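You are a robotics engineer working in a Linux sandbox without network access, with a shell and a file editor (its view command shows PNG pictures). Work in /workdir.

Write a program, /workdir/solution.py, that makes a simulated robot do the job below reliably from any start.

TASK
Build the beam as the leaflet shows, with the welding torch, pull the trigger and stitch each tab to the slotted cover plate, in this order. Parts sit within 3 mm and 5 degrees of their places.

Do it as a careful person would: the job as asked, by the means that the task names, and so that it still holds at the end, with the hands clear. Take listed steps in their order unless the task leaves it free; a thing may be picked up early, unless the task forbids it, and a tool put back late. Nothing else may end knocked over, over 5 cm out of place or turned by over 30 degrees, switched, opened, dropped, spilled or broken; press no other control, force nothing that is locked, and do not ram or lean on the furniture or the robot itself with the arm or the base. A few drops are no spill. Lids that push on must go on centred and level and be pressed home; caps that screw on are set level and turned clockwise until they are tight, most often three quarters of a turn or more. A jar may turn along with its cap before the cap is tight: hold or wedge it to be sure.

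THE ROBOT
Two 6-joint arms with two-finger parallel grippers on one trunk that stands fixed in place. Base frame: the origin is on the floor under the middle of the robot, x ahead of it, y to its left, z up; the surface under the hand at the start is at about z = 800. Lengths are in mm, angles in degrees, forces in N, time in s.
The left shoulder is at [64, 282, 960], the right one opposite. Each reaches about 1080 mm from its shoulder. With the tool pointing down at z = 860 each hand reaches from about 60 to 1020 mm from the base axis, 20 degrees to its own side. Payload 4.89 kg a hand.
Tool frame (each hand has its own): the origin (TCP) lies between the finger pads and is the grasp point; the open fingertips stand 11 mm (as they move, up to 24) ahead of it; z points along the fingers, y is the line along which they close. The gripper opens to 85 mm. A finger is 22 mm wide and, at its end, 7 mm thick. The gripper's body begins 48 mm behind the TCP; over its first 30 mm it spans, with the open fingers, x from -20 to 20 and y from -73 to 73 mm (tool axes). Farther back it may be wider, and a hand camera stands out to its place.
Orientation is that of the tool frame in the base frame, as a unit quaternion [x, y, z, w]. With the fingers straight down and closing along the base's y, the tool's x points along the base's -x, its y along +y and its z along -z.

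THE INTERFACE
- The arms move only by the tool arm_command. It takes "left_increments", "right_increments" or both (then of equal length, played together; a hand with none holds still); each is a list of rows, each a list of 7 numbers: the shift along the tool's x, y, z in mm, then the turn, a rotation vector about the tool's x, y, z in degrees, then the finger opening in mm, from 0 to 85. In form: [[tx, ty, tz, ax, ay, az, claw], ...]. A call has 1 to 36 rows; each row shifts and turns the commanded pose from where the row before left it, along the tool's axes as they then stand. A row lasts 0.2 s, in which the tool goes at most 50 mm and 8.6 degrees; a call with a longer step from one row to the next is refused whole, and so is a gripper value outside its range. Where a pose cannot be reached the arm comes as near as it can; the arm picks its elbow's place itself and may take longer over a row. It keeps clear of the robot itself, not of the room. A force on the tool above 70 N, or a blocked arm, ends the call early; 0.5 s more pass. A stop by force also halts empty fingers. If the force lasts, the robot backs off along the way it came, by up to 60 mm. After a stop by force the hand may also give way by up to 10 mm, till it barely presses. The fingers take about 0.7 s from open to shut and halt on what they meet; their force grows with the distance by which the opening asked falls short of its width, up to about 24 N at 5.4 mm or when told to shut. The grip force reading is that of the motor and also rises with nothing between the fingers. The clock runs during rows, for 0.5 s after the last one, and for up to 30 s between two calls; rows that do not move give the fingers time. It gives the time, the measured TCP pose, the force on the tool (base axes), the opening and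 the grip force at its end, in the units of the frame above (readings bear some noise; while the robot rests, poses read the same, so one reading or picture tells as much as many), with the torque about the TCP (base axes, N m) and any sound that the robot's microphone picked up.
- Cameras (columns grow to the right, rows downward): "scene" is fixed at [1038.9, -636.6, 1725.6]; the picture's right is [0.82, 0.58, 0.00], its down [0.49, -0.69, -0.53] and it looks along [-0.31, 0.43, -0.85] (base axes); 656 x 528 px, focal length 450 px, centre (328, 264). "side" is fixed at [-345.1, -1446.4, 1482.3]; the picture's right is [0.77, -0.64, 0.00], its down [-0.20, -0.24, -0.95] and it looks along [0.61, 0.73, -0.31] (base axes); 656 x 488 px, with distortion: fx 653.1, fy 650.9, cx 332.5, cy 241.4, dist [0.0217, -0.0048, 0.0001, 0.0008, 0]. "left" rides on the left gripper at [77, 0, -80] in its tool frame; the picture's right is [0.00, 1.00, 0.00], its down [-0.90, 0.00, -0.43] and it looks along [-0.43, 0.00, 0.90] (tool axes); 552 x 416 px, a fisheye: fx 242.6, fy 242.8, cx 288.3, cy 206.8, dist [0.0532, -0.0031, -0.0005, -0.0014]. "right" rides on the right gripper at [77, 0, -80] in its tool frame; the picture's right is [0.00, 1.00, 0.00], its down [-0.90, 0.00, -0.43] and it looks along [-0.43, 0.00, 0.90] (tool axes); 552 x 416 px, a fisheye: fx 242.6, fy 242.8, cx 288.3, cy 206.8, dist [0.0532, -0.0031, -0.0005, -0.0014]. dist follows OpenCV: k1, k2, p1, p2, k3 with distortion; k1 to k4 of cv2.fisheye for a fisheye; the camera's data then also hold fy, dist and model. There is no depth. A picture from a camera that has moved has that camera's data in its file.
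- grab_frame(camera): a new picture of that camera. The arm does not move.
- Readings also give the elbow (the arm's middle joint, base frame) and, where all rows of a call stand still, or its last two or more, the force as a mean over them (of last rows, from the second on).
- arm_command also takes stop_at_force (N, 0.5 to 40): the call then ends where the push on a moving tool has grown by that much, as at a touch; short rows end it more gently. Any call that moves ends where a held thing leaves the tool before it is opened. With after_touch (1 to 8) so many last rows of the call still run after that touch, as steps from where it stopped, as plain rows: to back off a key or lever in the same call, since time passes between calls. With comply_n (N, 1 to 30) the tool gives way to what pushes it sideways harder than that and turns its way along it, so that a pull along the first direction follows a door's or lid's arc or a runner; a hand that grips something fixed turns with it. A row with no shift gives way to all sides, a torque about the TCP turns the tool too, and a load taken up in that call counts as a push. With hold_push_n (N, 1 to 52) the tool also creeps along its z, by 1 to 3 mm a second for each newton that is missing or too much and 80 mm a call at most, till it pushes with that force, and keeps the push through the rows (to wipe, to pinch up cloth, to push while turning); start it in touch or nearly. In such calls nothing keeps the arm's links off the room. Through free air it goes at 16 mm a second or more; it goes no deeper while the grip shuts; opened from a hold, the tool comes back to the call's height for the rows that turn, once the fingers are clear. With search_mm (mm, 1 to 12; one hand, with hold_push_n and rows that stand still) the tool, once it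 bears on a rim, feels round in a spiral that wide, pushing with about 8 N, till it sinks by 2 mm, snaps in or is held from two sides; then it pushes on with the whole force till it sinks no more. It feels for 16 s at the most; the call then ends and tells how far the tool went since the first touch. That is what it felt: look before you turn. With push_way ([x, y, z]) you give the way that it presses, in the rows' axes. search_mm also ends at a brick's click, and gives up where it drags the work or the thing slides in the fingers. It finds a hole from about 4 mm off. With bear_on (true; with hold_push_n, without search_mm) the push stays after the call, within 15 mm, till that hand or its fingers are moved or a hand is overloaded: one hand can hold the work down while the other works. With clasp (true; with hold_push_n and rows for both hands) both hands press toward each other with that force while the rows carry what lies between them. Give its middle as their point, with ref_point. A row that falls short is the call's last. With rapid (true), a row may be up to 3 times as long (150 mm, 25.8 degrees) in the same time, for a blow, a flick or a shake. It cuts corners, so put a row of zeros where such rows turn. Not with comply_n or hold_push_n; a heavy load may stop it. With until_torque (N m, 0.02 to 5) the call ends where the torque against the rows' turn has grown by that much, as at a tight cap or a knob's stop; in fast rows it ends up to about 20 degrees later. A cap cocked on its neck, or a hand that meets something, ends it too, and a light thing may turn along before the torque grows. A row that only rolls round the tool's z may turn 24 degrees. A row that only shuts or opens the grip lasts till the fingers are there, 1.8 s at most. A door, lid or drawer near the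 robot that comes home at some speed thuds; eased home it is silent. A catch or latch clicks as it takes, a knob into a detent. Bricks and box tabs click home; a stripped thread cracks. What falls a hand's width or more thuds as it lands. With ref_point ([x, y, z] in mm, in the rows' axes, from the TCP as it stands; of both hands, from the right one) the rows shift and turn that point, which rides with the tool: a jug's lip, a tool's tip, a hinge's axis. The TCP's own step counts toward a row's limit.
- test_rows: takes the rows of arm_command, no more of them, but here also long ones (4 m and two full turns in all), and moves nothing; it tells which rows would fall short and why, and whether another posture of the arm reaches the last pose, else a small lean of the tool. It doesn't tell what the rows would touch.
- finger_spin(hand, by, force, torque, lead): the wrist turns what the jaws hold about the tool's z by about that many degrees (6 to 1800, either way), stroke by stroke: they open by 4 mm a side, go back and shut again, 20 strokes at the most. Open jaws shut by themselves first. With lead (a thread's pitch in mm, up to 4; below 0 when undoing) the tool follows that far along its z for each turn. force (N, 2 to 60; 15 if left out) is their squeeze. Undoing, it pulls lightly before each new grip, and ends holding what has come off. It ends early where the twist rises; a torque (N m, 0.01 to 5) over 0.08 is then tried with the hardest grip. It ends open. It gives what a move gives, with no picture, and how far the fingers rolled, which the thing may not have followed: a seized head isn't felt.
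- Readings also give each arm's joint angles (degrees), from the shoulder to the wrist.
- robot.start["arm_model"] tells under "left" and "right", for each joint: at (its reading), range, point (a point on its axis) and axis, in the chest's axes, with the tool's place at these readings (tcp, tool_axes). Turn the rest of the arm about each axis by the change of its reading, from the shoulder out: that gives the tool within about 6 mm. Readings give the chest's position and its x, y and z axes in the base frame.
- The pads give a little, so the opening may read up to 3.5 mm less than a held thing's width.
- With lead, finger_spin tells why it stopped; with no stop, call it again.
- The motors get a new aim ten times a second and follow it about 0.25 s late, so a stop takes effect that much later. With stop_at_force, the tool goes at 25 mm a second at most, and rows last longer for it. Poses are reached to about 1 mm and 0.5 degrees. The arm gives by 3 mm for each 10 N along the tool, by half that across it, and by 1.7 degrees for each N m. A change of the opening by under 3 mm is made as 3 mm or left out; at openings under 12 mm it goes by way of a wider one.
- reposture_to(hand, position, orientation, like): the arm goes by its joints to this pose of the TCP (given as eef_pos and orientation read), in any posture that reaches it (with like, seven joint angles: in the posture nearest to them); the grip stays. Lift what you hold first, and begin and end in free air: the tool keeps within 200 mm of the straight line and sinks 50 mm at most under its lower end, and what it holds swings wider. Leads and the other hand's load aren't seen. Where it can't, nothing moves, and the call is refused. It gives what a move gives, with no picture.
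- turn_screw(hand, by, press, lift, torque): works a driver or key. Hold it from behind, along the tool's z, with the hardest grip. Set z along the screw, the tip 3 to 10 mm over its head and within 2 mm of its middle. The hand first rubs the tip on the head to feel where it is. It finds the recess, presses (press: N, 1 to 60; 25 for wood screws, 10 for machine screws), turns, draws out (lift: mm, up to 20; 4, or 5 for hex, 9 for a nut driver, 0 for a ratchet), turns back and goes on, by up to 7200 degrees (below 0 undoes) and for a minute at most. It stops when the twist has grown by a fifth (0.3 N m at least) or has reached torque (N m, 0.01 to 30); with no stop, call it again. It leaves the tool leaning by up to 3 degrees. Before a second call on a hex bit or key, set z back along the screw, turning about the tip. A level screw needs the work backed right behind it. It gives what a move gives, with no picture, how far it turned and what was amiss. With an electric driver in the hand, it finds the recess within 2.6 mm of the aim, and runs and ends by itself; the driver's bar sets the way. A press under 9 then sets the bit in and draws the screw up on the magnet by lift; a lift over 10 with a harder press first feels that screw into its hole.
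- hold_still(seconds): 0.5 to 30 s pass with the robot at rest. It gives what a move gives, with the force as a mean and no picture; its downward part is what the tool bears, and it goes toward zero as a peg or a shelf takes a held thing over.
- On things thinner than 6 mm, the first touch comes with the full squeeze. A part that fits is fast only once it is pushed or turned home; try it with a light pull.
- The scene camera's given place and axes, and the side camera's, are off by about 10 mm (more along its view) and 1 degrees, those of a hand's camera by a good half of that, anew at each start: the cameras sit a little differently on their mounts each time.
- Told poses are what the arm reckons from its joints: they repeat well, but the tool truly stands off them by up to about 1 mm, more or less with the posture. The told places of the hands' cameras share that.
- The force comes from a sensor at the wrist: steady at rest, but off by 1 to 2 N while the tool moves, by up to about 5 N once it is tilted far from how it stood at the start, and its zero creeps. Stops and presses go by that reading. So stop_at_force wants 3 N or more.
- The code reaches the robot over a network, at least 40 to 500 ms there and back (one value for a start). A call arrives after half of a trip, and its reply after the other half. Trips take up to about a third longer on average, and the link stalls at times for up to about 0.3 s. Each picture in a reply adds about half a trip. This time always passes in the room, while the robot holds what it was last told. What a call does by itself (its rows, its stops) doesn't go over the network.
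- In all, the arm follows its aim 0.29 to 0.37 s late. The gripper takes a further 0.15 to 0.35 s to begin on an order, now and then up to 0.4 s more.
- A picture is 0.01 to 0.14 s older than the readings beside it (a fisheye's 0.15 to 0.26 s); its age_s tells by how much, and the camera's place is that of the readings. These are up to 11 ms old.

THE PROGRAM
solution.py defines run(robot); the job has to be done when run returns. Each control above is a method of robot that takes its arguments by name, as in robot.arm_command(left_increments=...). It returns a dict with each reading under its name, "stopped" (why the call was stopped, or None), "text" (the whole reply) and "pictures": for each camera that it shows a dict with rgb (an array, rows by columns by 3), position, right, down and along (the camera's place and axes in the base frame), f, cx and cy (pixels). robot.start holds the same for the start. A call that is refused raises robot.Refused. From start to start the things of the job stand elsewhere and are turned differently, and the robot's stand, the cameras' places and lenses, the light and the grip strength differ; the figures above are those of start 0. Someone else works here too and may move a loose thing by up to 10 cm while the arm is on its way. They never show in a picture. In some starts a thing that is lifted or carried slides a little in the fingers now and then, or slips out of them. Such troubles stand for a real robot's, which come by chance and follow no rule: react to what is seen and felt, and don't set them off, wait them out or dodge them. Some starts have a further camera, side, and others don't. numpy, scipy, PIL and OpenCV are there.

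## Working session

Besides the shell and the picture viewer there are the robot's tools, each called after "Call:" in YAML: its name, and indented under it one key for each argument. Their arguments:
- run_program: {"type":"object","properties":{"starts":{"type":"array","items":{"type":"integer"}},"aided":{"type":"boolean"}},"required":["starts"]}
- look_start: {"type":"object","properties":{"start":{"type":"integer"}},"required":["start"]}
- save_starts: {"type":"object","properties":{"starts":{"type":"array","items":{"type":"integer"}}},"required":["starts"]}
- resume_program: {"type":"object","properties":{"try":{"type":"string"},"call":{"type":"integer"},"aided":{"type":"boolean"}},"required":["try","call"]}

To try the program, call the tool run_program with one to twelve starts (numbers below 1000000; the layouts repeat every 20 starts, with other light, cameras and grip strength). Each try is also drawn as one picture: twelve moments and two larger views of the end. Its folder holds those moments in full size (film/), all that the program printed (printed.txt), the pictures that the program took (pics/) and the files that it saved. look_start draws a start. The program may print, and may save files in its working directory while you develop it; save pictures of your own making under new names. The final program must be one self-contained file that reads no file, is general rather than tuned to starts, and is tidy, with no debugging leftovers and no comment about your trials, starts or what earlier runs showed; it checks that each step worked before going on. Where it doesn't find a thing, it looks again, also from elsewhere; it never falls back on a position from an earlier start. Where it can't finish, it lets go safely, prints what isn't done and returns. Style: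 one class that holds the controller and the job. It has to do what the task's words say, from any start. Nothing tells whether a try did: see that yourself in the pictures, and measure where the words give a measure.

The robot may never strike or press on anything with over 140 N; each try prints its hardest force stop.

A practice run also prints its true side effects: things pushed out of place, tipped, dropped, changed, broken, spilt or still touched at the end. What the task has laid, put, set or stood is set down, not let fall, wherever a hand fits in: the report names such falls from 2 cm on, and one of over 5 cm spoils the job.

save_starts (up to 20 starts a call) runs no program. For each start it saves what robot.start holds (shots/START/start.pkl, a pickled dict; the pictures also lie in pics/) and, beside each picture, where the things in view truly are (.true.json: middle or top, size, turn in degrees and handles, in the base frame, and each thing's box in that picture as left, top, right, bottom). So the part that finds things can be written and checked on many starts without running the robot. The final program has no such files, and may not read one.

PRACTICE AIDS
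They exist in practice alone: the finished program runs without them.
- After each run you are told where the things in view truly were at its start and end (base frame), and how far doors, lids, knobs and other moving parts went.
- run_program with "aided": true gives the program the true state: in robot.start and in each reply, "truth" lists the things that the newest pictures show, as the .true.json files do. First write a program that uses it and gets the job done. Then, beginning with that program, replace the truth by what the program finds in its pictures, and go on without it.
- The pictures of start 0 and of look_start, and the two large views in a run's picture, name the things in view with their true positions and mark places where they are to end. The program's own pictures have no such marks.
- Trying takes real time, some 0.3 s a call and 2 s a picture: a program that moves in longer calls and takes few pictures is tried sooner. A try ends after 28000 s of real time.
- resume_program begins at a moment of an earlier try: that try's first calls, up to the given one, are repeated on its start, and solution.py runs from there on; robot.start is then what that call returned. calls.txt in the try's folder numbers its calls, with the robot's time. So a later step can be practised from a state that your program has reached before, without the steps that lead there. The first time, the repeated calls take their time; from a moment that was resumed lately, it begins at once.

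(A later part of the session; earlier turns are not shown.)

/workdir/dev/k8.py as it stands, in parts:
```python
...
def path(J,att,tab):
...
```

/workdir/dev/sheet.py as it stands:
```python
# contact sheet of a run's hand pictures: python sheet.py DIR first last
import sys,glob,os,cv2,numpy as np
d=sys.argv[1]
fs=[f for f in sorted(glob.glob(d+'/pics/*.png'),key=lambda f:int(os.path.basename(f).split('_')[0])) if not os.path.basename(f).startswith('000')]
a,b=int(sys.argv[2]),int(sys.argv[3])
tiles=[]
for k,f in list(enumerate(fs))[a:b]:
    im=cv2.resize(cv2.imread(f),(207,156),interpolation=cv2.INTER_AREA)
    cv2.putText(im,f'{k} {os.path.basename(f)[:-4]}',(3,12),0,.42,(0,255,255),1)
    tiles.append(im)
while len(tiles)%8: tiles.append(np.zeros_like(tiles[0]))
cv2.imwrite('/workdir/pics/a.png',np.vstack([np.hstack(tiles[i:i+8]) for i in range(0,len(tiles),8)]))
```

Call:
run_program:
  starts: [112,113,114,115,116,117,118,119,120,121,122,123]

```text
start 112: the program ran to its end; ended at 615 s after 246 calls; force stops 0; side effects: none; picture: runs/093_start112/film.png
truly, at the start (base frame, mm): long notched rail middle [715.0, 397.0, 829.0], turned 0.0 degrees; long notched rail middle [715.0, 357.0, 829.0], turned 0.0 degrees; short cross rib middle [634.0, 287.0, 831.0], turned -90.0 degrees; short cross rib middle [688.0, 287.0, 831.0], turned -90.0 degrees; short cross rib middle [742.0, 287.0, 831.0], turned -90.0 degrees; short cross rib middle [796.0, 287.0, 831.0], turned -90.0 degrees; slotted cover plate middle [715.0, 191.0, 827.0], turned 0.0 degrees; welding torch middle [845.0, -141.0, 814.0], turned -144.0 degrees; trigger mode dial middle [830.0, 595.0, 1068.0], turned to 0.0 degrees (shut 0.0, open 70.0); welding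 magnet middle [655.0, 476.0, 808.0], turned 10.0 degrees; beam parts board middle [715.0, 285.0, 812.0], turned -90.0 degrees; steel test coupon middle [650.0, -185.0, 803.0], turned -86.0 degrees; gas test button middle [833.0, 662.0, 985.0], slid to -0.0 (shut 0.0, open 4.0); magnetic earth clamp middle [645.0, 615.0, 831.0], turned -90.0 degrees; current dial middle [830.0, 715.0, 1068.0], turned to 100.0 degrees (shut 0.0, open 200.0); leaflet middle [965.0, 260.0, 933.0], turned -90.0 degrees
truly, at the end (base frame, mm): long notched rail middle [665.0, 15.0, 832.0], turned -90.0 degrees; long notched rail middle [705.0, 14.0, 832.0], turned -90.0 degrees; short cross rib middle [685.0, -60.0, 834.0], turned 0.0 degrees; short cross rib middle [685.0, -10.0, 834.0], turned 0.0 degrees; short cross rib middle [686.0, 39.0, 834.0], turned 0.0 degrees; short cross rib middle [768.0, 238.0, 843.0], turned -69.0 degrees; slotted cover plate middle [715.0, 191.0, 827.0], turned 0.0 degrees; welding torch middle [845.0, -141.0, 814.0], turned -144.0 degrees; wire brush middle [645.0, -450.0, 820.0], turned 93.0 degrees; welding magnet middle [655.0, 476.0, 808.0], turned 10.0 degrees; magnetic earth clamp middle [645.0, 615.0, 831.0], turned -90.0 degrees; pliers middle [732.0, -412.0, 808.0], turned -82.0 degrees; steel test coupon middle [650.0, -185.0, 803.0], turned -86.0 degrees; beam parts board middle [715.0, 285.0, 812.0], turned -90.0 degrees; spare gas nozzle middle [645.0, -650.0, 819.0], turned -90.0 degrees
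truly, parts that move: trigger mode dial turns from 0 (shut) to 70 (open) degrees: 0 at the start, 0 to 0 on the way, 0 at the end; gas test button slides from 0 (shut) to 4 (open) mm: -0 at the start, -0 to -0 on the way, -0 at the end; current dial turns from 0 (shut) to 200 (open) degrees: 100 at the start, 100 to 100 on the way, 100 at the end; torch trigger slides from 0 (shut) to 4 (open) mm: -0 at the start, -0 to -0 on the way, -0 at the end
Stopped because a rib is not to be found; still to be fitted: rib, cover plate; tabs still to be stitched: 4.

start 113: the program ran to its end; ended at 652 s after 314 calls; force stops 0; side effects: none; picture: runs/093_start113/film.png
truly, at the start (base frame, mm): long notched rail middle [612.0, 294.0, 829.0], turned -1.0 degrees; long notched rail middle [611.0, 254.0, 829.0], turned -1.0 degrees; short cross rib middle [529.0, 186.0, 831.0], turned -91.0 degrees; short cross rib middle [583.0, 185.0, 831.0], turned -91.0 degrees; short cross rib middle [637.0, 184.0, 831.0], turned -91.0 degrees; short cross rib middle [691.0, 182.0, 831.0], turned -91.0 degrees; slotted cover plate middle [608.0, 88.0, 827.0], turned -1.0 degrees; welding torch middle [745.0, -241.0, 814.0], turned -144.0 degrees; trigger mode dial middle [730.0, 495.0, 1068.0], turned to 0.0 degrees (shut 0.0, open 70.0); steel test coupon middle [550.0, -285.0, 803.0], turned -86.0 degrees; steel test coupon middle [653.0, -313.0, 803.0], turned -88.0 degrees; welding magnet middle [555.0, 376.0, 808.0], turned 10.0 degrees; torch trigger middle [761.0, -318.0, 815.0], slid to -0.0 (shut 0.0, open 4.0); beam jig middle [585.0, -85.0, 813.0], turned -90.0 degrees; gas test button middle [733.0, 562.0, 985.0], slid to -0.0 (shut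 0.0, open 4.0); magnetic earth clamp middle [545.0, 515.0, 831.0], turned -90.0 degrees
truly, at the end (base frame, mm): long notched rail middle [565.0, -85.0, 832.0], turned -90.0 degrees; long notched rail middle [605.0, -85.0, 832.0], turned -90.0 degrees; short cross rib middle [585.0, -160.0, 834.0], turned 0.0 degrees; short cross rib middle [585.0, -110.0, 834.0], turned 0.0 degrees; short cross rib middle [584.0, -60.0, 834.0], turned 0.0 degrees; short cross rib middle [585.0, -10.0, 834.0], turned 0.0 degrees; slotted cover plate middle [585.0, -85.0, 854.0], turned -90.0 degrees; welding torch middle [742.0, -241.0, 814.0], turned -144.0 degrees; welding magnet middle [555.0, 376.0, 808.0], turned 10.0 degrees; magnetic earth clamp middle [545.0, 515.0, 831.0], turned -90.0 degrees; wire brush middle [545.0, -550.0, 820.0], turned 93.0 degrees; steel test coupon middle [550.0, -285.0, 803.0], turned -86.0 degrees; trigger mode dial middle [730.0, 495.0, 1068.0], turned to 0.0 degrees (shut 0.0, open 70.0); pliers middle [632.0, -512.0, 808.0], turned -82.0 degrees; steel test coupon middle [653.0, -313.0, 803.0], turned -88.0 degrees; gas test button middle [733.0, 562.0, 985.0], slid to -0.0 (shut 0.0, open 4.0)
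truly, parts that move: trigger mode dial turns from 0 (shut) to 70 (open) degrees: 0 at the start, 0 to 0 on the way, 0 at the end; torch trigger slides from 0 (shut) to 4 (open) mm: -0 at the start, -0 to 4 on the way, -0 at the end; gas test button slides from 0 (shut) to 4 (open) mm: -0 at the start, -0 to -0 on the way, -0 at the end
The beam is built, each tab is stitched and the torch is back in its place.

start 114: the program ran to its end; ended at 804 s after 376 calls; force stops 0; side effects: none; picture: runs/093_start114/film.png
truly, at the start (base frame, mm): long notched rail middle [665.0, 247.0, 829.0], turned 0.0 degrees; long notched rail middle [665.0, 207.0, 829.0], turned 0.0 degrees; short cross rib middle [584.0, 137.0, 831.0], turned -90.0 degrees; short cross rib middle [638.0, 137.0, 831.0], turned -90.0 degrees; short cross rib middle [692.0, 137.0, 831.0], turned -90.0 degrees; short cross rib middle [746.0, 137.0, 831.0], turned -90.0 degrees; slotted cover plate middle [665.0, 41.0, 827.0], turned 0.0 degrees; welding torch middle [795.0, -291.0, 814.0], turned -144.0 degrees; trigger mode dial middle [780.0, 445.0, 1068.0], turned to 0.0 degrees (shut 0.0, open 70.0); steel test coupon middle [600.0, -335.0, 803.0], turned -86.0 degrees; gas test button middle [783.0, 512.0, 985.0], slid to -0.0 (shut 0.0, open 4.0); steel test coupon middle [686.0, -356.0, 803.0], turned -82.0 degrees; beam jig middle [635.0, -135.0, 813.0], turned -90.0 degrees; welder power switch middle [780.0, 580.0, 985.0], turned to 90.0 degrees (shut 0.0, open 90.0); welding magnet middle [605.0, 326.0, 808.0], turned 10.0 degrees; torch trigger middle [811.0, -368.0, 815.0], slid to -0.0 (shut 0.0, open 4.0)
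truly, at the end (base frame, mm): long notched rail middle [615.0, -135.0, 832.0], turned -90.0 degrees; long notched rail middle [655.0, -135.0, 832.0], turned -90.0 degrees; short cross rib middle [635.0, -210.0, 834.0], turned 0.0 degrees; short cross rib middle [635.0, -161.0, 834.0], turned 0.0 degrees; short cross rib middle [635.0, -110.0, 834.0], turned 0.0 degrees; short cross rib middle [635.0, -61.0, 834.0], turned 0.0 degrees; slotted cover plate middle [635.0, -136.0, 854.0], turned -90.0 degrees; welding torch middle [793.0, -290.0, 814.0], turned -144.0 degrees; magnetic earth clamp middle [595.0, 465.0, 831.0], turned -90.0 degrees; welding magnet middle [605.0, 326.0, 808.0], turned 10.0 degrees; steel test coupon middle [600.0, -335.0, 803.0], turned -86.0 degrees; wire brush middle [595.0, -600.0, 820.0], turned 93.0 degrees; trigger mode dial middle [780.0, 445.0, 1068.0], turned to 0.0 degrees (shut 0.0, open 70.0); steel test coupon middle [686.0, -356.0, 803.0], turned -82.0 degrees; pliers middle [680.0, -563.0, 808.0], turned -87.0 degrees; gas test button middle [783.0, 512.0, 985.0], slid to -0.0 (shut 0.0, open 4.0)
truly, parts that move: trigger mode dial turns from 0 (shut) to 70 (open) degrees: 0 at the start, 0 to 0 on the way, 0 at the end; gas test button slides from 0 (shut) to 4 (open) mm: -0 at the start, -0 to -0 on the way, -0 at the end; welder power switch turns from 0 (shut) to 90 (open) degrees: 90 at the start, 90 to 90 on the way, 90 at the end; torch trigger slides from 0 (shut) to 4 (open) mm: -0 at the start, -0 to 4.1 on the way, -0 at the end
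The beam is built, each tab is stitched and the torch is back in its place.

start 115: the program ran to its end; ended at 644 s after 326 calls; force stops 0; side effects: none; picture: runs/093_start115/film.png
truly, at the start (base frame, mm): long notched rail middle [765.0, 247.0, 829.0], turned 0.0 degrees; long notched rail middle [765.0, 207.0, 829.0], turned 0.0 degrees; short cross rib middle [684.0, 137.0, 831.0], turned -90.0 degrees; short cross rib middle [738.0, 137.0, 831.0], turned -90.0 degrees; short cross rib middle [792.0, 137.0, 831.0], turned -90.0 degrees; short cross rib middle [846.0, 137.0, 831.0], turned -90.0 degrees; slotted cover plate middle [765.0, 41.0, 827.0], turned 0.0 degrees; welding torch middle [895.0, -291.0, 814.0], turned -144.0 degrees; steel test coupon middle [700.0, -335.0, 803.0], turned -86.0 degrees; welding magnet middle [705.0, 326.0, 808.0], turned 10.0 degrees; beam parts board middle [765.0, 135.0, 812.0], turned -90.0 degrees; beam jig middle [735.0, -135.0, 813.0], turned -90.0 degrees; steel test coupon middle [850.0, -356.0, 803.0], turned -109.0 degrees; wire brush middle [695.0, -600.0, 820.0], turned 93.0 degrees; magnetic earth clamp middle [695.0, 465.0, 831.0], turned -90.0 degrees; torch trigger middle [911.0, -368.0, 815.0], slid to -0.0 (shut 0.0, open 4.0)
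truly, at the end (base frame, mm): long notched rail middle [715.0, -135.0, 832.0], turned -90.0 degrees; long notched rail middle [755.0, -135.0, 832.0], turned -90.0 degrees; short cross rib middle [735.0, -210.0, 834.0], turned 0.0 degrees; short cross rib middle [735.0, -160.0, 834.0], turned 0.0 degrees; short cross rib middle [736.0, -110.0, 834.0], turned 1.0 degrees; short cross rib middle [736.0, -60.0, 834.0], turned 0.0 degrees; slotted cover plate middle [736.0, -135.0, 854.0], turned -90.0 degrees; welding torch middle [892.0, -291.0, 814.0], turned -143.0 degrees; magnetic earth clamp middle [695.0, 465.0, 831.0], turned -90.0 degrees; welding magnet middle [705.0, 326.0, 808.0], turned 10.0 degrees; steel test coupon middle [700.0, -335.0, 803.0], turned -86.0 degrees; wire brush middle [695.0, -600.0, 820.0], turned 93.0 degrees
truly, parts that move: torch trigger slides from 0 (shut) to 4 (open) mm: -0 at the start, -0 to 4.1 on the way, -0 at the end; trigger mode dial turns from 0 (shut) to 70 (open) degrees: 0 at the start, 0 to 0 on the way, 0 at the end; gas test button slides from 0 (shut) to 4 (open) mm: -0 at the start, -0 to -0 on the way, -0 at the end; welder power switch turns from 0 (shut) to 90 (open) degrees: 90 at the start, 90 to 90 on the way, 90 at the end
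The beam is built, each tab is stitched and the torch is back in its place.

start 116: the program ran to its end; ended at 701 s after 340 calls; force stops 0; side effects: none; picture: runs/093_start116/film.png
truly, at the start (base frame, mm): long notched rail middle [665.0, 347.0, 829.0], turned 0.0 degrees; long notched rail middle [665.0, 307.0, 829.0], turned 0.0 degrees; short cross rib middle [584.0, 237.0, 831.0], turned -90.0 degrees; short cross rib middle [638.0, 237.0, 831.0], turned -90.0 degrees; short cross rib middle [692.0, 237.0, 831.0], turned -90.0 degrees; short cross rib middle [746.0, 237.0, 831.0], turned -90.0 degrees; slotted cover plate middle [665.0, 141.0, 827.0], turned 0.0 degrees; welding torch middle [795.0, -191.0, 814.0], turned -144.0 degrees; steel test coupon middle [600.0, -235.0, 803.0], turned -86.0 degrees; welding magnet middle [605.0, 426.0, 808.0], turned 10.0 degrees; beam jig middle [635.0, -35.0, 813.0], turned -90.0 degrees; magnetic earth clamp middle [595.0, 565.0, 831.0], turned -90.0 degrees; welder power switch middle [780.0, 680.0, 985.0], turned to 90.0 degrees (shut 0.0, open 90.0); steel test coupon middle [724.0, -254.0, 803.0], turned -100.0 degrees; beam parts board middle [665.0, 235.0, 812.0], turned -90.0 degrees; earth plug middle [758.0, 670.0, 875.0], turned -90.0 degrees
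truly, at the end (base frame, mm): long notched rail middle [615.0, -36.0, 832.0], turned -90.0 degrees; long notched rail middle [655.0, -37.0, 832.0], turned -90.0 degrees; short cross rib middle [635.0, -112.0, 834.0], turned 0.0 degrees; short cross rib middle [635.0, -61.0, 834.0], turned -1.0 degrees; short cross rib middle [635.0, -11.0, 834.0], turned -1.0 degrees; short cross rib middle [635.0, 38.0, 834.0], turned -1.0 degrees; slotted cover plate middle [635.0, -37.0, 854.0], turned -90.0 degrees; welding torch middle [793.0, -191.0, 814.0], turned -144.0 degrees; wire brush middle [595.0, -500.0, 820.0], turned 93.0 degrees; welding magnet middle [605.0, 426.0, 808.0], turned 10.0 degrees; magnetic earth clamp middle [595.0, 565.0, 831.0], turned -90.0 degrees; steel test coupon middle [600.0, -235.0, 803.0], turned -86.0 degrees; pliers middle [682.0, -462.0, 808.0], turned -82.0 degrees; beam parts board middle [665.0, 235.0, 812.0], turned -90.0 degrees; spare gas nozzle middle [595.0, -700.0, 819.0], turned -90.0 degrees; steel test coupon middle [724.0, -254.0, 803.0], turned -100.0 degrees
truly, parts that move: welder power switch turns from 0 (shut) to 90 (open) degrees: 90 at the start, 90 to 90 on the way, 90 at the end; torch trigger slides from 0 (shut) to 4 (open) mm: -0 at the start, -0 to 4 on the way, -0 at the end; trigger mode dial turns from 0 (shut) to 70 (open) degrees: 0 at the start, 0 to 0 on the way, 0 at the end
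The beam is built, each tab is stitched and the torch is back in its place.

start 117: the program ran to its end; ended at 694 s after 312 calls; force stops 0; side effects: none; picture: runs/093_start117/film.png
truly, at the start (base frame, mm): long notched rail middle [615.0, 347.0, 829.0], turned 0.0 degrees; long notched rail middle [615.0, 307.0, 829.0], turned 0.0 degrees; short cross rib middle [534.0, 237.0, 831.0], turned -90.0 degrees; short cross rib middle [588.0, 237.0, 831.0], turned -90.0 degrees; short cross rib middle [642.0, 237.0, 831.0], turned -90.0 degrees; short cross rib middle [696.0, 237.0, 831.0], turned -90.0 degrees; slotted cover plate middle [615.0, 141.0, 827.0], turned 0.0 degrees; welding torch middle [745.0, -191.0, 814.0], turned -144.0 degrees; trigger mode dial middle [730.0, 545.0, 1068.0], turned to 0.0 degrees (shut 0.0, open 70.0); welding magnet middle [555.0, 426.0, 808.0], turned 10.0 degrees; beam parts board middle [615.0, 235.0, 812.0], turned -90.0 degrees; steel test coupon middle [550.0, -235.0, 803.0], turned -86.0 degrees; magnetic earth clamp middle [545.0, 565.0, 831.0], turned -90.0 degrees; beam jig middle [585.0, -35.0, 813.0], turned -90.0 degrees; steel test coupon middle [646.0, -255.0, 803.0], turned -71.0 degrees; current dial middle [730.0, 665.0, 1068.0], turned to 100.0 degrees (shut 0.0, open 200.0)
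truly, at the end (base frame, mm): long notched rail middle [565.0, -35.0, 832.0], turned -90.0 degrees; long notched rail middle [605.0, -35.0, 832.0], turned -90.0 degrees; short cross rib middle [585.0, -110.0, 835.0], turned 0.0 degrees; short cross rib middle [585.0, -60.0, 835.0], turned 0.0 degrees; short cross rib middle [585.0, -10.0, 834.0], turned 0.0 degrees; short cross rib middle [586.0, 40.0, 835.0], turned 0.0 degrees; slotted cover plate middle [585.0, -34.0, 855.0], turned -90.0 degrees; welding torch middle [742.0, -190.0, 814.0], turned -144.0 degrees; wire brush middle [545.0, -500.0, 820.0], turned 93.0 degrees; welding magnet middle [555.0, 426.0, 808.0], turned 10.0 degrees; magnetic earth clamp middle [545.0, 565.0, 831.0], turned -90.0 degrees; steel test coupon middle [550.0, -235.0, 803.0], turned -86.0 degrees; pliers middle [633.0, -462.0, 808.0], turned -82.0 degrees; trigger mode dial middle [730.0, 545.0, 1068.0], turned to 0.0 degrees (shut 0.0, open 70.0); beam parts board middle [615.0, 235.0, 812.0], turned -90.0 degrees; steel test coupon middle [646.0, -255.0, 803.0], turned -71.0 degrees
truly, parts that move: trigger mode dial turns from 0 (shut) to 70 (open) degrees: 0 at the start, 0 to 0 on the way, 0 at the end; current dial turns from 0 (shut) to 200 (open) degrees: 100 at the start, 100 to 100 on the way, 100 at the end; torch trigger slides from 0 (shut) to 4 (open) mm: -0 at the start, -0 to 4.1 on the way, -0 at the end
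The beam is built, each tab is stitched and the torch is back in its place.

start 118: the program ran to its end; ended at 605 s after 313 calls; force stops 0; side effects: none; picture: runs/093_start118/film.png
truly, at the start (base frame, mm): long notched rail middle [615.0, 247.0, 829.0], turned 0.0 degrees; long notched rail middle [615.0, 207.0, 829.0], turned 0.0 degrees; short cross rib middle [534.0, 137.0, 831.0], turned -90.0 degrees; short cross rib middle [588.0, 137.0, 831.0], turned -90.0 degrees; short cross rib middle [642.0, 137.0, 831.0], turned -90.0 degrees; short cross rib middle [696.0, 137.0, 831.0], turned -90.0 degrees; slotted cover plate middle [615.0, 41.0, 827.0], turned 0.0 degrees; welding torch middle [745.0, -291.0, 814.0], turned -144.0 degrees; trigger mode dial middle [730.0, 445.0, 1068.0], turned to 0.0 degrees (shut 0.0, open 70.0); gas test button middle [733.0, 512.0, 985.0], slid to -0.0 (shut 0.0, open 4.0); current dial middle [730.0, 565.0, 1068.0], turned to 100.0 degrees (shut 0.0, open 200.0); steel test coupon middle [550.0, -335.0, 803.0], turned -86.0 degrees; welding magnet middle [555.0, 326.0, 808.0], turned 10.0 degrees; steel test coupon middle [652.0, -342.0, 803.0], turned -89.0 degrees; beam parts board middle [615.0, 135.0, 812.0], turned -90.0 degrees; leaflet middle [865.0, 110.0, 933.0], turned -90.0 degrees
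truly, at the end (base frame, mm): long notched rail middle [565.0, -135.0, 832.0], turned -90.0 degrees; long notched rail middle [605.0, -136.0, 832.0], turned -90.0 degrees; short cross rib middle [585.0, -210.0, 835.0], turned 0.0 degrees; short cross rib middle [586.0, -161.0, 834.0], turned 0.0 degrees; short cross rib middle [586.0, -110.0, 834.0], turned 0.0 degrees; short cross rib middle [586.0, -61.0, 834.0], turned 0.0 degrees; slotted cover plate middle [585.0, -136.0, 855.0], turned -90.0 degrees; welding torch middle [743.0, -291.0, 814.0], turned -144.0 degrees; magnetic earth clamp middle [545.0, 465.0, 831.0], turned -90.0 degrees; welding magnet middle [555.0, 326.0, 808.0], turned 10.0 degrees; steel test coupon middle [550.0, -335.0, 803.0], turned -86.0 degrees; wire brush middle [545.0, -600.0, 820.0], turned 93.0 degrees; trigger mode dial middle [730.0, 445.0, 1068.0], turned to 0.0 degrees (shut 0.0, open 70.0); gas test button middle [733.0, 512.0, 985.0], slid to -0.0 (shut 0.0, open 4.0); steel test coupon middle [652.0, -342.0, 803.0], turned -89.0 degrees; current dial middle [730.0, 565.0, 1068.0], turned to 100.0 degrees (shut 0.0, open 200.0)
truly, parts that move: trigger mode dial turns from 0 (shut) to 70 (open) degrees: 0 at the start, 0 to 0 on the way, 0 at the end; gas test button slides from 0 (shut) to 4 (open) mm: -0 at the start, -0 to -0 on the way, -0 at the end; current dial turns from 0 (shut) to 200 (open) degrees: 100 at the start, 100 to 100 on the way, 100 at the end; torch trigger slides from 0 (shut) to 4 (open) mm: -0 at the start, -0 to 4 on the way, -0 at the end
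The beam is built, each tab is stitched and the torch is back in its place.

start 119: the program ran to its end; ended at 584 s after 315 calls; force stops 0; side effects: none; picture: runs/093_start119/film.png
truly, at the start (base frame, mm): long notched rail middle [615.0, 297.0, 829.0], turned 0.0 degrees; long notched rail middle [615.0, 257.0, 829.0], turned 0.0 degrees; short cross rib middle [534.0, 187.0, 831.0], turned -90.0 degrees; short cross rib middle [588.0, 187.0, 831.0], turned -90.0 degrees; short cross rib middle [642.0, 187.0, 831.0], turned -90.0 degrees; short cross rib middle [696.0, 187.0, 831.0], turned -90.0 degrees; slotted cover plate middle [615.0, 91.0, 827.0], turned 0.0 degrees; welding torch middle [745.0, -241.0, 814.0], turned -144.0 degrees; trigger mode dial middle [730.0, 495.0, 1068.0], turned to 0.0 degrees (shut 0.0, open 70.0); gas test button middle [733.0, 562.0, 985.0], slid to -0.0 (shut 0.0, open 4.0); current dial middle [730.0, 615.0, 1068.0], turned to 100.0 degrees (shut 0.0, open 200.0); steel test coupon middle [696.0, -307.0, 803.0], turned -82.0 degrees; gas nozzle middle [720.0, -67.0, 813.0], turned -144.0 degrees; beam jig middle [585.0, -85.0, 813.0], turned -90.0 degrees; welder power switch middle [730.0, 630.0, 985.0], turned to 90.0 degrees (shut 0.0, open 90.0); torch trigger middle [761.0, -318.0, 815.0], slid to -0.0 (shut 0.0, open 4.0)
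truly, at the end (base frame, mm): long notched rail middle [565.0, -85.0, 832.0], turned -90.0 degrees; long notched rail middle [605.0, -85.0, 832.0], turned -90.0 degrees; short cross rib middle [586.0, -160.0, 834.0], turned 0.0 degrees; short cross rib middle [585.0, -110.0, 834.0], turned 0.0 degrees; short cross rib middle [586.0, -60.0, 834.0], turned 0.0 degrees; short cross rib middle [586.0, -11.0, 834.0], turned 0.0 degrees; slotted cover plate middle [586.0, -85.0, 854.0], turned -90.0 degrees; welding torch middle [744.0, -241.0, 814.0], turned -144.0 degrees; welding magnet middle [555.0, 376.0, 808.0], turned 10.0 degrees; magnetic earth clamp middle [545.0, 515.0, 831.0], turned -90.0 degrees; wire brush middle [545.0, -550.0, 820.0], turned 93.0 degrees; steel test coupon middle [550.0, -285.0, 803.0], turned -86.0 degrees; trigger mode dial middle [730.0, 495.0, 1068.0], turned to 0.0 degrees (shut 0.0, open 70.0); pliers middle [632.0, -512.0, 808.0], turned -82.0 degrees; beam parts board middle [615.0, 185.0, 812.0], turned -90.0 degrees; steel test coupon middle [696.0, -307.0, 803.0], turned -82.0 degrees
truly, parts that move: trigger mode dial turns from 0 (shut) to 70 (open) degrees: 0 at the start, 0 to 0 on the way, 0 at the end; gas test button slides from 0 (shut) to 4 (open) mm: -0 at the start, -0 to -0 on the way, -0 at the end; current dial turns from 0 (shut) to 200 (open) degrees: 100 at the start, 100 to 100 on the way, 100 at the end; welder power switch turns from 0 (shut) to 90 (open) degrees: 90 at the start, 90 to 90 on the way, 90 at the end; torch trigger slides from 0 (shut) to 4 (open) mm: -0 at the start, -0 to 4 on the way, -0 at the end
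The beam is built, each tab is stitched and the torch is back in its place.

start 120: the program ran to its end; ended at 606 s after 324 calls; force stops 0; side effects: none; picture: runs/093_start120/film.png
truly, at the start (base frame, mm): long notched rail middle [665.0, 197.0, 829.0], turned 0.0 degrees; long notched rail middle [665.0, 157.0, 829.0], turned 0.0 degrees; short cross rib middle [584.0, 87.0, 831.0], turned -90.0 degrees; short cross rib middle [638.0, 87.0, 831.0], turned -90.0 degrees; short cross rib middle [692.0, 87.0, 831.0], turned -90.0 degrees; short cross rib middle [746.0, 87.0, 831.0], turned -90.0 degrees; slotted cover plate middle [665.0, -9.0, 827.0], turned 0.0 degrees; welding torch middle [795.0, -341.0, 814.0], turned -144.0 degrees; steel test coupon middle [682.0, -393.0, 803.0], turned -94.0 degrees; steel test coupon middle [600.0, -385.0, 803.0], turned -86.0 degrees; welding magnet middle [605.0, 276.0, 808.0], turned 10.0 degrees; torch trigger middle [811.0, -418.0, 815.0], slid to -0.0 (shut 0.0, open 4.0); beam parts board middle [665.0, 85.0, 812.0], turned -90.0 degrees; beam jig middle [635.0, -185.0, 813.0], turned -90.0 degrees; gas nozzle middle [770.0, -167.0, 813.0], turned -144.0 degrees; magnetic earth clamp middle [595.0, 415.0, 831.0], turned -90.0 degrees
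truly, at the end (base frame, mm): long notched rail middle [615.0, -186.0, 832.0], turned -90.0 degrees; long notched rail middle [655.0, -186.0, 832.0], turned -90.0 degrees; short cross rib middle [635.0, -261.0, 834.0], turned 0.0 degrees; short cross rib middle [635.0, -210.0, 834.0], turned 0.0 degrees; short cross rib middle [635.0, -161.0, 834.0], turned 0.0 degrees; short cross rib middle [636.0, -111.0, 834.0], turned 0.0 degrees; slotted cover plate middle [635.0, -186.0, 854.0], turned -90.0 degrees; welding torch middle [793.0, -340.0, 814.0], turned -143.0 degrees; magnetic earth clamp middle [595.0, 415.0, 831.0], turned -90.0 degrees; steel test coupon middle [600.0, -385.0, 803.0], turned -86.0 degrees; welding magnet middle [605.0, 276.0, 808.0], turned 10.0 degrees; wire brush middle [595.0, -650.0, 820.0], turned 93.0 degrees; steel test coupon middle [682.0, -393.0, 803.0], turned -94.0 degrees; beam jig middle [635.0, -185.0, 813.0], turned -90.0 degrees; pliers middle [677.0, -606.0, 808.0], turned -125.0 degrees; earth plug middle [758.0, 520.0, 875.0], turned -90.0 degrees
truly, parts that move: torch trigger slides from 0 (shut) to 4 (open) mm: -0 at the start, -0 to 4.1 on the way, -0 at the end; current dial turns from 0 (shut) to 200 (open) degrees: 100 at the start, 100 to 100 on the way, 100 at the end; welder power switch turns from 0 (shut) to 90 (open) degrees: 90 at the start, 90 to 90 on the way, 90 at the end; trigger mode dial turns from 0 (shut) to 70 (open) degrees: 0 at the start, 0 to 0 on the way, 0 at the end; gas test button slides from 0 (shut) to 4 (open) mm: -0 at the start, -0 to -0 on the way, -0 at the end
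The beam is built, each tab is stitched and the torch is back in its place.

start 121: the program ran to its end; ended at 675 s after 330 calls; force stops 0; side effects: none; picture: runs/093_start121/film.png
truly, at the start (base frame, mm): long notched rail middle [615.0, 297.0, 829.0], turned 0.0 degrees; long notched rail middle [615.0, 257.0, 829.0], turned 0.0 degrees; short cross rib middle [534.0, 187.0, 831.0], turned -90.0 degrees; short cross rib middle [588.0, 187.0, 831.0], turned -90.0 degrees; short cross rib middle [642.0, 187.0, 831.0], turned -90.0 degrees; short cross rib middle [696.0, 187.0, 831.0], turned -90.0 degrees; slotted cover plate middle [615.0, 91.0, 827.0], turned 0.0 degrees; welding torch middle [745.0, -241.0, 814.0], turned -144.0 degrees; trigger mode dial middle [730.0, 495.0, 1068.0], turned to 0.0 degrees (shut 0.0, open 70.0); beam jig middle [585.0, -85.0, 813.0], turned -90.0 degrees; gas test button middle [733.0, 562.0, 985.0], slid to -0.0 (shut 0.0, open 4.0); steel test coupon middle [550.0, -285.0, 803.0], turned -86.0 degrees; welding magnet middle [555.0, 376.0, 808.0], turned 10.0 degrees; beam parts board middle [615.0, 185.0, 812.0], turned -90.0 degrees; current dial middle [730.0, 615.0, 1068.0], turned to 100.0 degrees (shut 0.0, open 200.0); gas nozzle middle [720.0, -67.0, 813.0], turned -144.0 degrees
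truly, at the end (base frame, mm): long notched rail middle [565.0, -85.0, 832.0], turned -90.0 degrees; long notched rail middle [605.0, -85.0, 832.0], turned -90.0 degrees; short cross rib middle [586.0, -160.0, 834.0], turned 0.0 degrees; short cross rib middle [586.0, -110.0, 835.0], turned 0.0 degrees; short cross rib middle [586.0, -60.0, 835.0], turned 0.0 degrees; short cross rib middle [586.0, -10.0, 835.0], turned 0.0 degrees; slotted cover plate middle [585.0, -85.0, 855.0], turned -90.0 degrees; welding torch middle [743.0, -241.0, 814.0], turned -144.0 degrees; welding magnet middle [555.0, 376.0, 808.0], turned 10.0 degrees; magnetic earth clamp middle [545.0, 515.0, 831.0], turned -90.0 degrees; wire brush middle [545.0, -550.0, 820.0], turned 93.0 degrees; steel test coupon middle [550.0, -285.0, 803.0], turned -86.0 degrees; trigger mode dial middle [730.0, 495.0, 1068.0], turned to 0.0 degrees (shut 0.0, open 70.0); pliers middle [632.0, -512.0, 808.0], turned -82.0 degrees; gas test button middle [733.0, 562.0, 985.0], slid to -0.0 (shut 0.0, open 4.0); current dial middle [730.0, 615.0, 1068.0], turned to 100.0 degrees (shut 0.0, open 200.0)
truly, parts that move: trigger mode dial turns from 0 (shut) to 70 (open) degrees: 0 at the start, 0 to 0 on the way, 0 at the end; gas test button slides from 0 (shut) to 4 (open) mm: -0 at the start, -0 to -0 on the way, -0 at the end; current dial turns from 0 (shut) to 200 (open) degrees: 100 at the start, 100 to 100 on the way, 100 at the end; torch trigger slides from 0 (shut) to 4 (open) mm: -0 at the start, -0 to 4.1 on the way, -0 at the end
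The beam is built, each tab is stitched and the torch is back in its place.

start 122: the program ran to its end; ended at 798 s after 368 calls; force stops 0; side effects: none; picture: runs/093_start122/film.png
truly, at the start (base frame, mm): long notched rail middle [601.0, 245.0, 829.0], turned 1.0 degrees; long notched rail middle [602.0, 205.0, 829.0], turned 1.0 degrees; short cross rib middle [522.0, 134.0, 831.0], turned -89.0 degrees; short cross rib middle [576.0, 135.0, 831.0], turned -89.0 degrees; short cross rib middle [630.0, 135.0, 831.0], turned -89.0 degrees; short cross rib middle [684.0, 136.0, 831.0], turned -89.0 degrees; slotted cover plate middle [604.0, 39.0, 827.0], turned 1.0 degrees; welding torch middle [745.0, -291.0, 814.0], turned -144.0 degrees; beam jig middle [585.0, -135.0, 813.0], turned -90.0 degrees; steel test coupon middle [550.0, -335.0, 803.0], turned -86.0 degrees; trigger mode dial middle [730.0, 445.0, 1068.0], turned to 0.0 degrees (shut 0.0, open 70.0); gas nozzle middle [720.0, -117.0, 813.0], turned -144.0 degrees; welding magnet middle [555.0, 326.0, 808.0], turned 10.0 degrees; steel test coupon middle [695.0, -348.0, 803.0], turned -95.0 degrees; magnetic earth clamp middle [545.0, 465.0, 831.0], turned -90.0 degrees; beam parts board middle [603.0, 133.0, 812.0], turned -89.0 degrees
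truly, at the end (base frame, mm): long notched rail middle [565.0, -135.0, 832.0], turned -90.0 degrees; long notched rail middle [605.0, -135.0, 832.0], turned -90.0 degrees; short cross rib middle [585.0, -210.0, 834.0], turned 0.0 degrees; short cross rib middle [586.0, -160.0, 835.0], turned 0.0 degrees; short cross rib middle [585.0, -110.0, 835.0], turned -1.0 degrees; short cross rib middle [585.0, -60.0, 835.0], turned 0.0 degrees; slotted cover plate middle [585.0, -134.0, 855.0], turned -90.0 degrees; welding torch middle [743.0, -291.0, 814.0], turned -143.0 degrees; magnetic earth clamp middle [545.0, 465.0, 831.0], turned -90.0 degrees; welding magnet middle [555.0, 326.0, 808.0], turned 10.0 degrees; steel test coupon middle [550.0, -335.0, 803.0], turned -86.0 degrees; wire brush middle [545.0, -600.0, 820.0], turned 93.0 degrees; trigger mode dial middle [730.0, 445.0, 1068.0], turned to 0.0 degrees (shut 0.0, open 70.0); gas test button middle [733.0, 512.0, 985.0], slid to -0.0 (shut 0.0, open 4.0); current dial middle [730.0, 565.0, 1068.0], turned to 100.0 degrees (shut 0.0, open 200.0); pliers middle [632.0, -562.0, 808.0], turned -82.0 degrees
truly, parts that move: trigger mode dial turns from 0 (shut) to 70 (open) degrees: 0 at the start, 0 to 0 on the way, 0 at the end; gas test button slides from 0 (shut) to 4 (open) mm: -0 at the start, -0 to -0 on the way, -0 at the end; current dial turns from 0 (shut) to 200 (open) degrees: 100 at the start, 100 to 100 on the way, 100 at the end; torch trigger slides from 0 (shut) to 4 (open) mm: -0 at the start, -0 to 4 on the way, -0 at the end
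The beam is built, each tab is stitched and the torch is back in its place.

start 123: the program ran to its end; ended at 671 s after 324 calls; force stops 0; side effects: none; picture: runs/093_start123/film.png
truly, at the start (base frame, mm): long notched rail middle [615.0, 247.0, 829.0], turned 0.0 degrees; long notched rail middle [615.0, 207.0, 829.0], turned 0.0 degrees; short cross rib middle [534.0, 137.0, 831.0], turned -90.0 degrees; short cross rib middle [588.0, 137.0, 831.0], turned -90.0 degrees; short cross rib middle [642.0, 137.0, 831.0], turned -90.0 degrees; short cross rib middle [696.0, 137.0, 831.0], turned -90.0 degrees; slotted cover plate middle [615.0, 41.0, 827.0], turned 0.0 degrees; welding torch middle [745.0, -291.0, 814.0], turned -144.0 degrees; beam jig middle [585.0, -135.0, 813.0], turned -90.0 degrees; beam parts board middle [615.0, 135.0, 812.0], turned -90.0 degrees; welding magnet middle [555.0, 326.0, 808.0], turned 10.0 degrees; gas nozzle middle [720.0, -117.0, 813.0], turned -144.0 degrees; steel test coupon middle [550.0, -335.0, 803.0], turned -86.0 degrees; steel test coupon middle [693.0, -368.0, 803.0], turned -99.0 degrees; torch trigger middle [761.0, -368.0, 815.0], slid to -0.0 (shut 0.0, open 4.0); gas test button middle [733.0, 512.0, 985.0], slid to -0.0 (shut 0.0, open 4.0)
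truly, at the end (base frame, mm): long notched rail middle [565.0, -135.0, 832.0], turned -90.0 degrees; long notched rail middle [605.0, -135.0, 832.0], turned -90.0 degrees; short cross rib middle [586.0, -210.0, 834.0], turned 0.0 degrees; short cross rib middle [586.0, -160.0, 834.0], turned 0.0 degrees; short cross rib middle [586.0, -110.0, 834.0], turned 0.0 degrees; short cross rib middle [586.0, -61.0, 834.0], turned 0.0 degrees; slotted cover plate middle [586.0, -135.0, 854.0], turned -90.0 degrees; welding torch middle [743.0, -291.0, 814.0], turned -143.0 degrees; magnetic earth clamp middle [545.0, 465.0, 831.0], turned -90.0 degrees; welding magnet middle [555.0, 326.0, 808.0], turned 10.0 degrees; steel test coupon middle [550.0, -335.0, 803.0], turned -86.0 degrees; wire brush middle [545.0, -600.0, 820.0], turned 93.0 degrees; trigger mode dial middle [730.0, 445.0, 1068.0], turned to 0.0 degrees (shut 0.0, open 70.0); gas test button middle [733.0, 512.0, 985.0], slid to -0.0 (shut 0.0, open 4.0); current dial middle [730.0, 565.0, 1068.0], turned to 100.0 degrees (shut 0.0, open 200.0); pliers middle [632.0, -562.0, 808.0], turned -82.0 degrees
truly, parts that move: torch trigger slides from 0 (shut) to 4 (open) mm: -0 at the start, -0 to 4 on the way, -0 at the end; gas test button slides from 0 (shut) to 4 (open) mm: -0 at the start, -0 to -0 on the way, -0 at the end; current dial turns from 0 (shut) to 200 (open) degrees: 100 at the start, 100 to 100 on the way, 100 at the end; welder power switch turns from 0 (shut) to 90 (open) degrees: 90 at the start, 90 to 90 on the way, 90 at the end; trigger mode dial turns from 0 (shut) to 70 (open) degrees: 0 at the start, 0 to 0 on the way, 0 at the end
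The beam is built, each tab is stitched and the torch is back in its place.
```

```bash
cd /workdir && python dev/fin.py 093 | cut -c1-40; cp pics/a.png pics/b.png; python dev/sheet.py runs/093_start112 30 80; ls runs/093_start112/pics/*.png | wc -l
```

```text
093_start112 0 Stopped because a rib is 
093_start113 4 The beam is built, each t
093_start114 4 The beam is built, each t
093_start115 4 The beam is built, each t
093_start116 4 The beam is built, each t
093_start117 4 The beam is built, each t
093_start118 4 The beam is built, each t
093_start119 4 The beam is built, each t
093_start120 4 The beam is built, each t
093_start121 4 The beam is built, each t
093_start122 4 The beam is built, each t
093_start123 4 The beam is built, each t
77
```

View /workdir/pics/a.png

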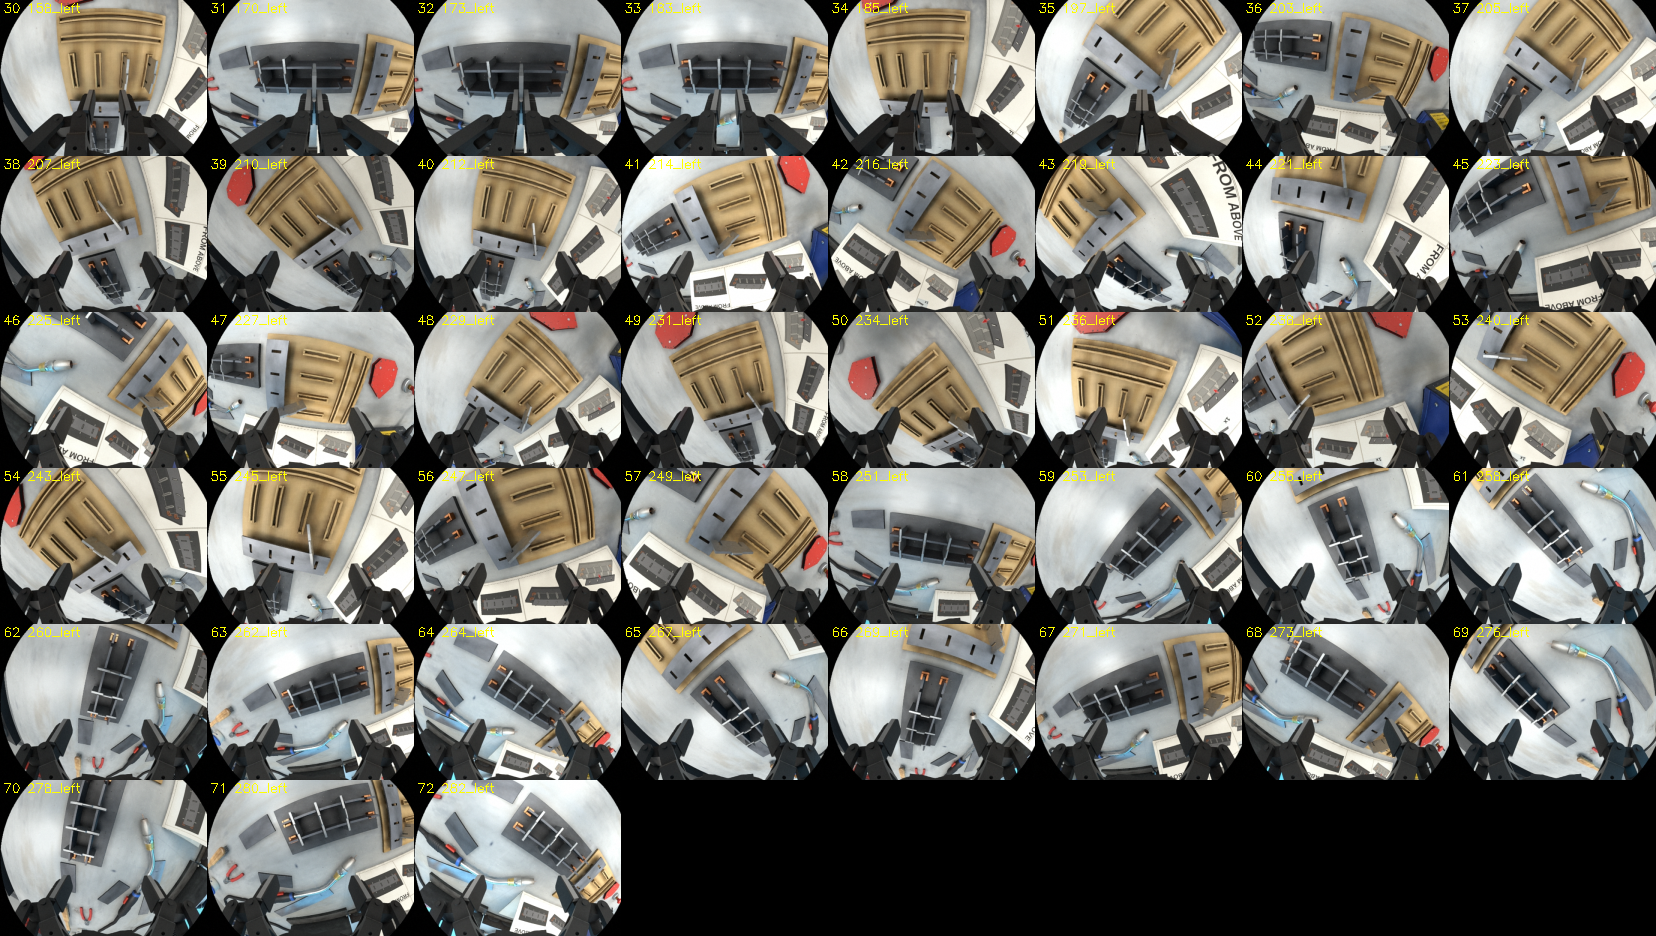

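View /workdir/pics/b.png

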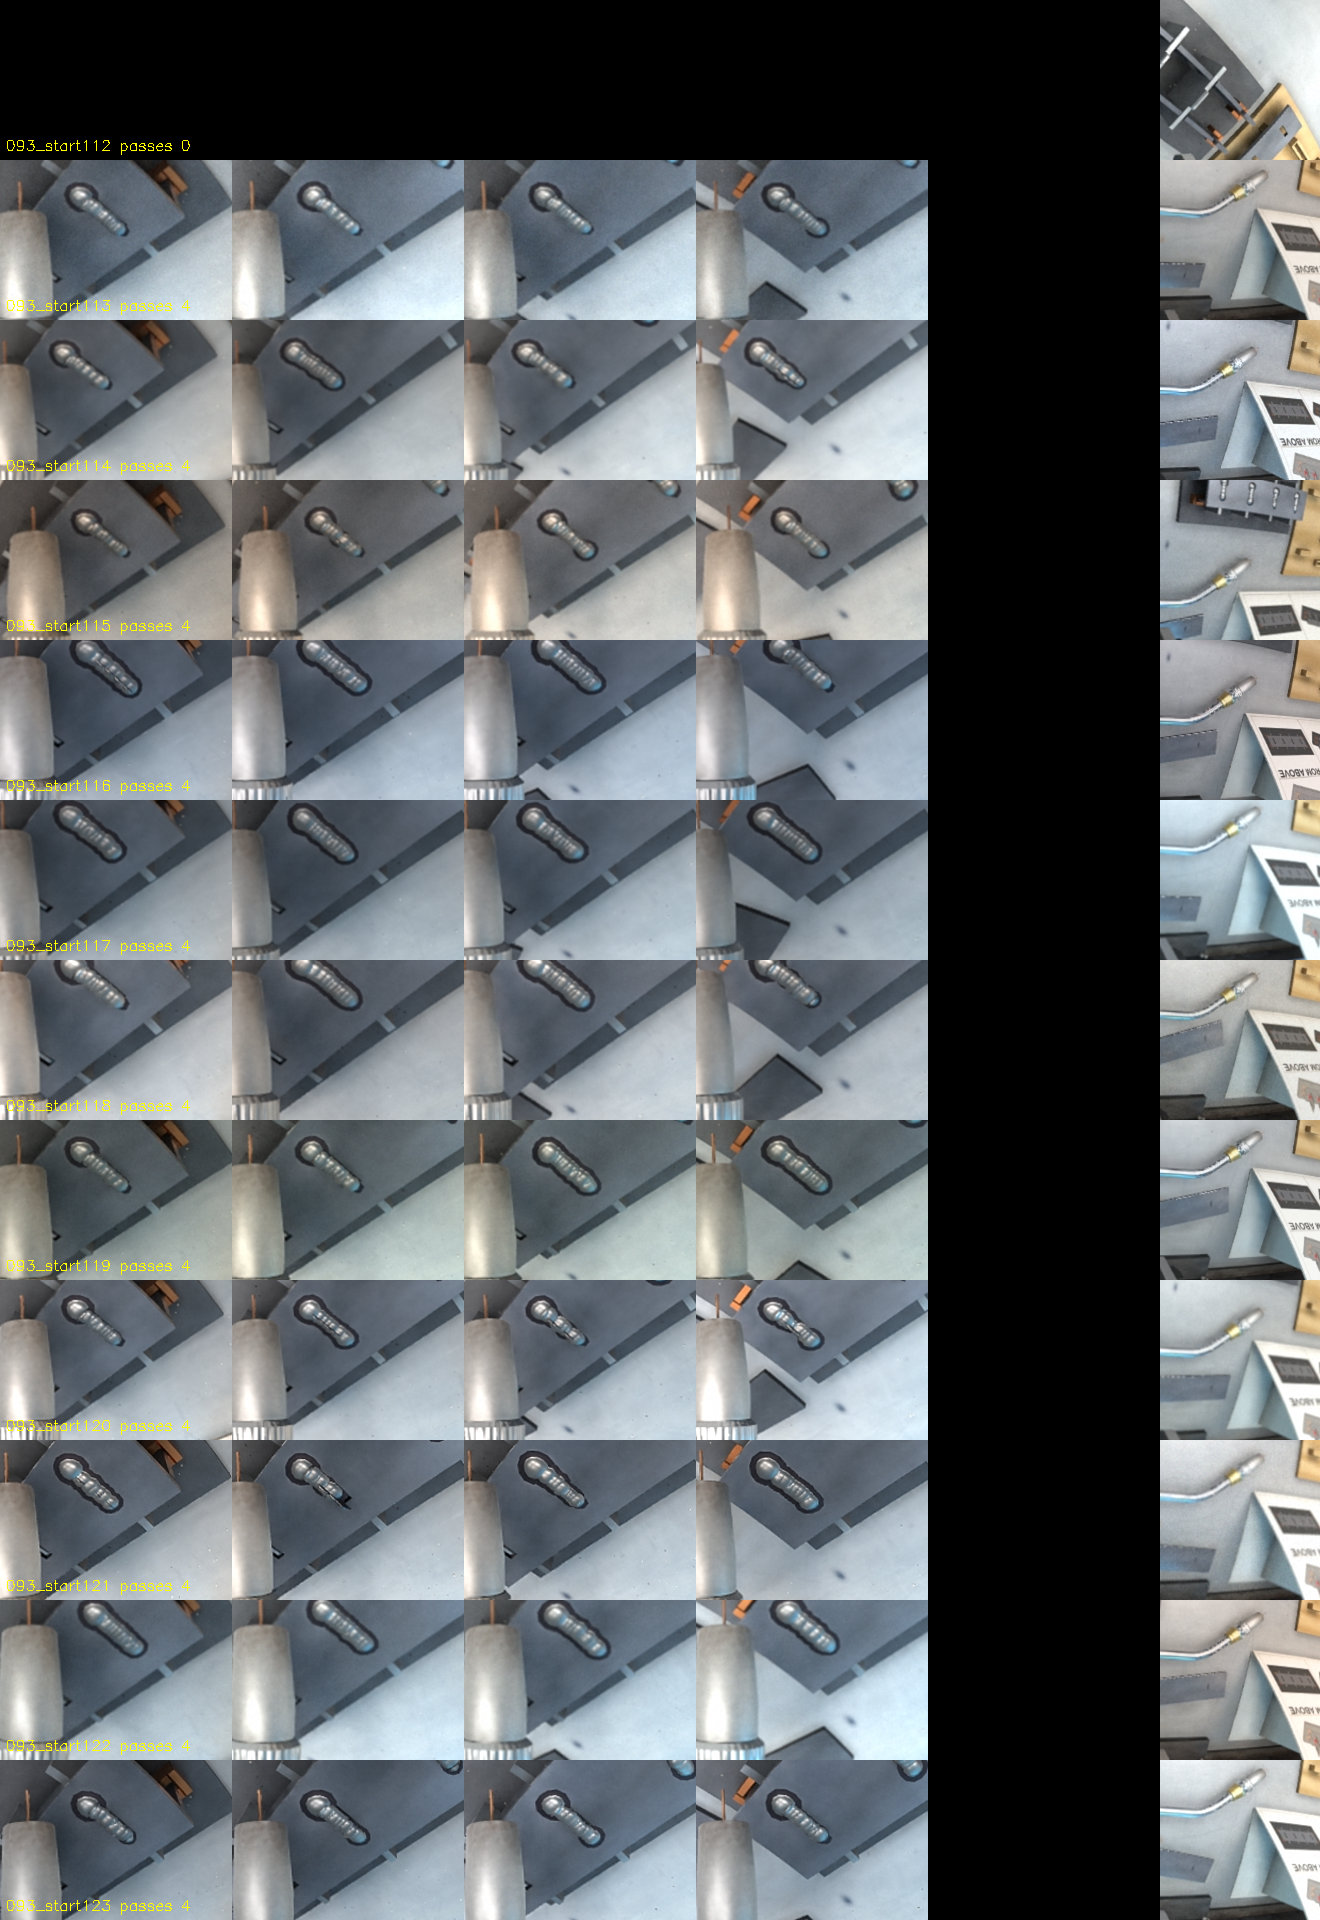

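```bash
cd /workdir && python - <<'E'
import glob,os,cv2,numpy as np
def fs(d): return [f for f in sorted(glob.glob(d+'/pics/*.png'),key=lambda f:int(os.path.basename(f).split('_')[0])) if not os.path.basename(f).startswith('000')]
F=fs('runs/093_start121'); print(len(F),[os.path.basename(f)[:-4] for f in F[52:]])
calls=[l.split() for l in open('runs/093_start121/calls.txt') if l.strip()]
grabs=[i for i,c in enumerate(calls) if c[-1]=='grab_frame']
holds=[i for i,c in enumerate(calls) if c[-1]=='hold_still' and float(c[1])-float(calls[i-1][1])>3]
ks=[next(n for n,g in enumerate(grabs) if g>h) for h in holds]; print(ks,[calls[h] for h in holds])
T=[]
for k in [ks[0],ks[1]-2,ks[1]-1,ks[1],ks[1]+1,ks[2]]:
    a=cv2.imread(F[k])[0:130,270:440]; a=cv2.resize(a,None,fx=3.6,fy=3.6,interpolation=cv2.INTER_CUBIC); cv2.putText(a,str(k),(5,20),0,.7,(0,255,255),2); T.append(a)
cv2.imwrite('pics/b.png',np.vstack([np.hstack(T[:3]),np.hstack(T[3:])]))
F=fs('runs/093_start112')
T=[cv2.resize(cv2.imread(F[k])[110:330,190:440],None,fx=2.4,fy=2.4,interpolation=cv2.INTER_CUBIC) for k in (35,36,37,38,40,41)]
cv2.imwrite('pics/a.png',np.vstack([np.hstack(T[:3]),np.hstack(T[3:])]))
E
```

```text
75 ['302_left', '304_left', '306_left', '307_left', '309_left', '311_left', '316_left', '318_left', '320_left', '325_left', '327_left', '329_left', '333_left', '335_left', '337_left', '342_left', '349_left', '350_right', '354_left', '355_right', '365_left', '366_right', '376_right']
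[58, 61, 64, 67] [['271', '521.6', 's', 'hold_still'], ['279', '542.5', 's', 'hold_still'], ['287', '563.4', 's', 'hold_still'], ['295', '584.2', 's', 'hold_still']]
```

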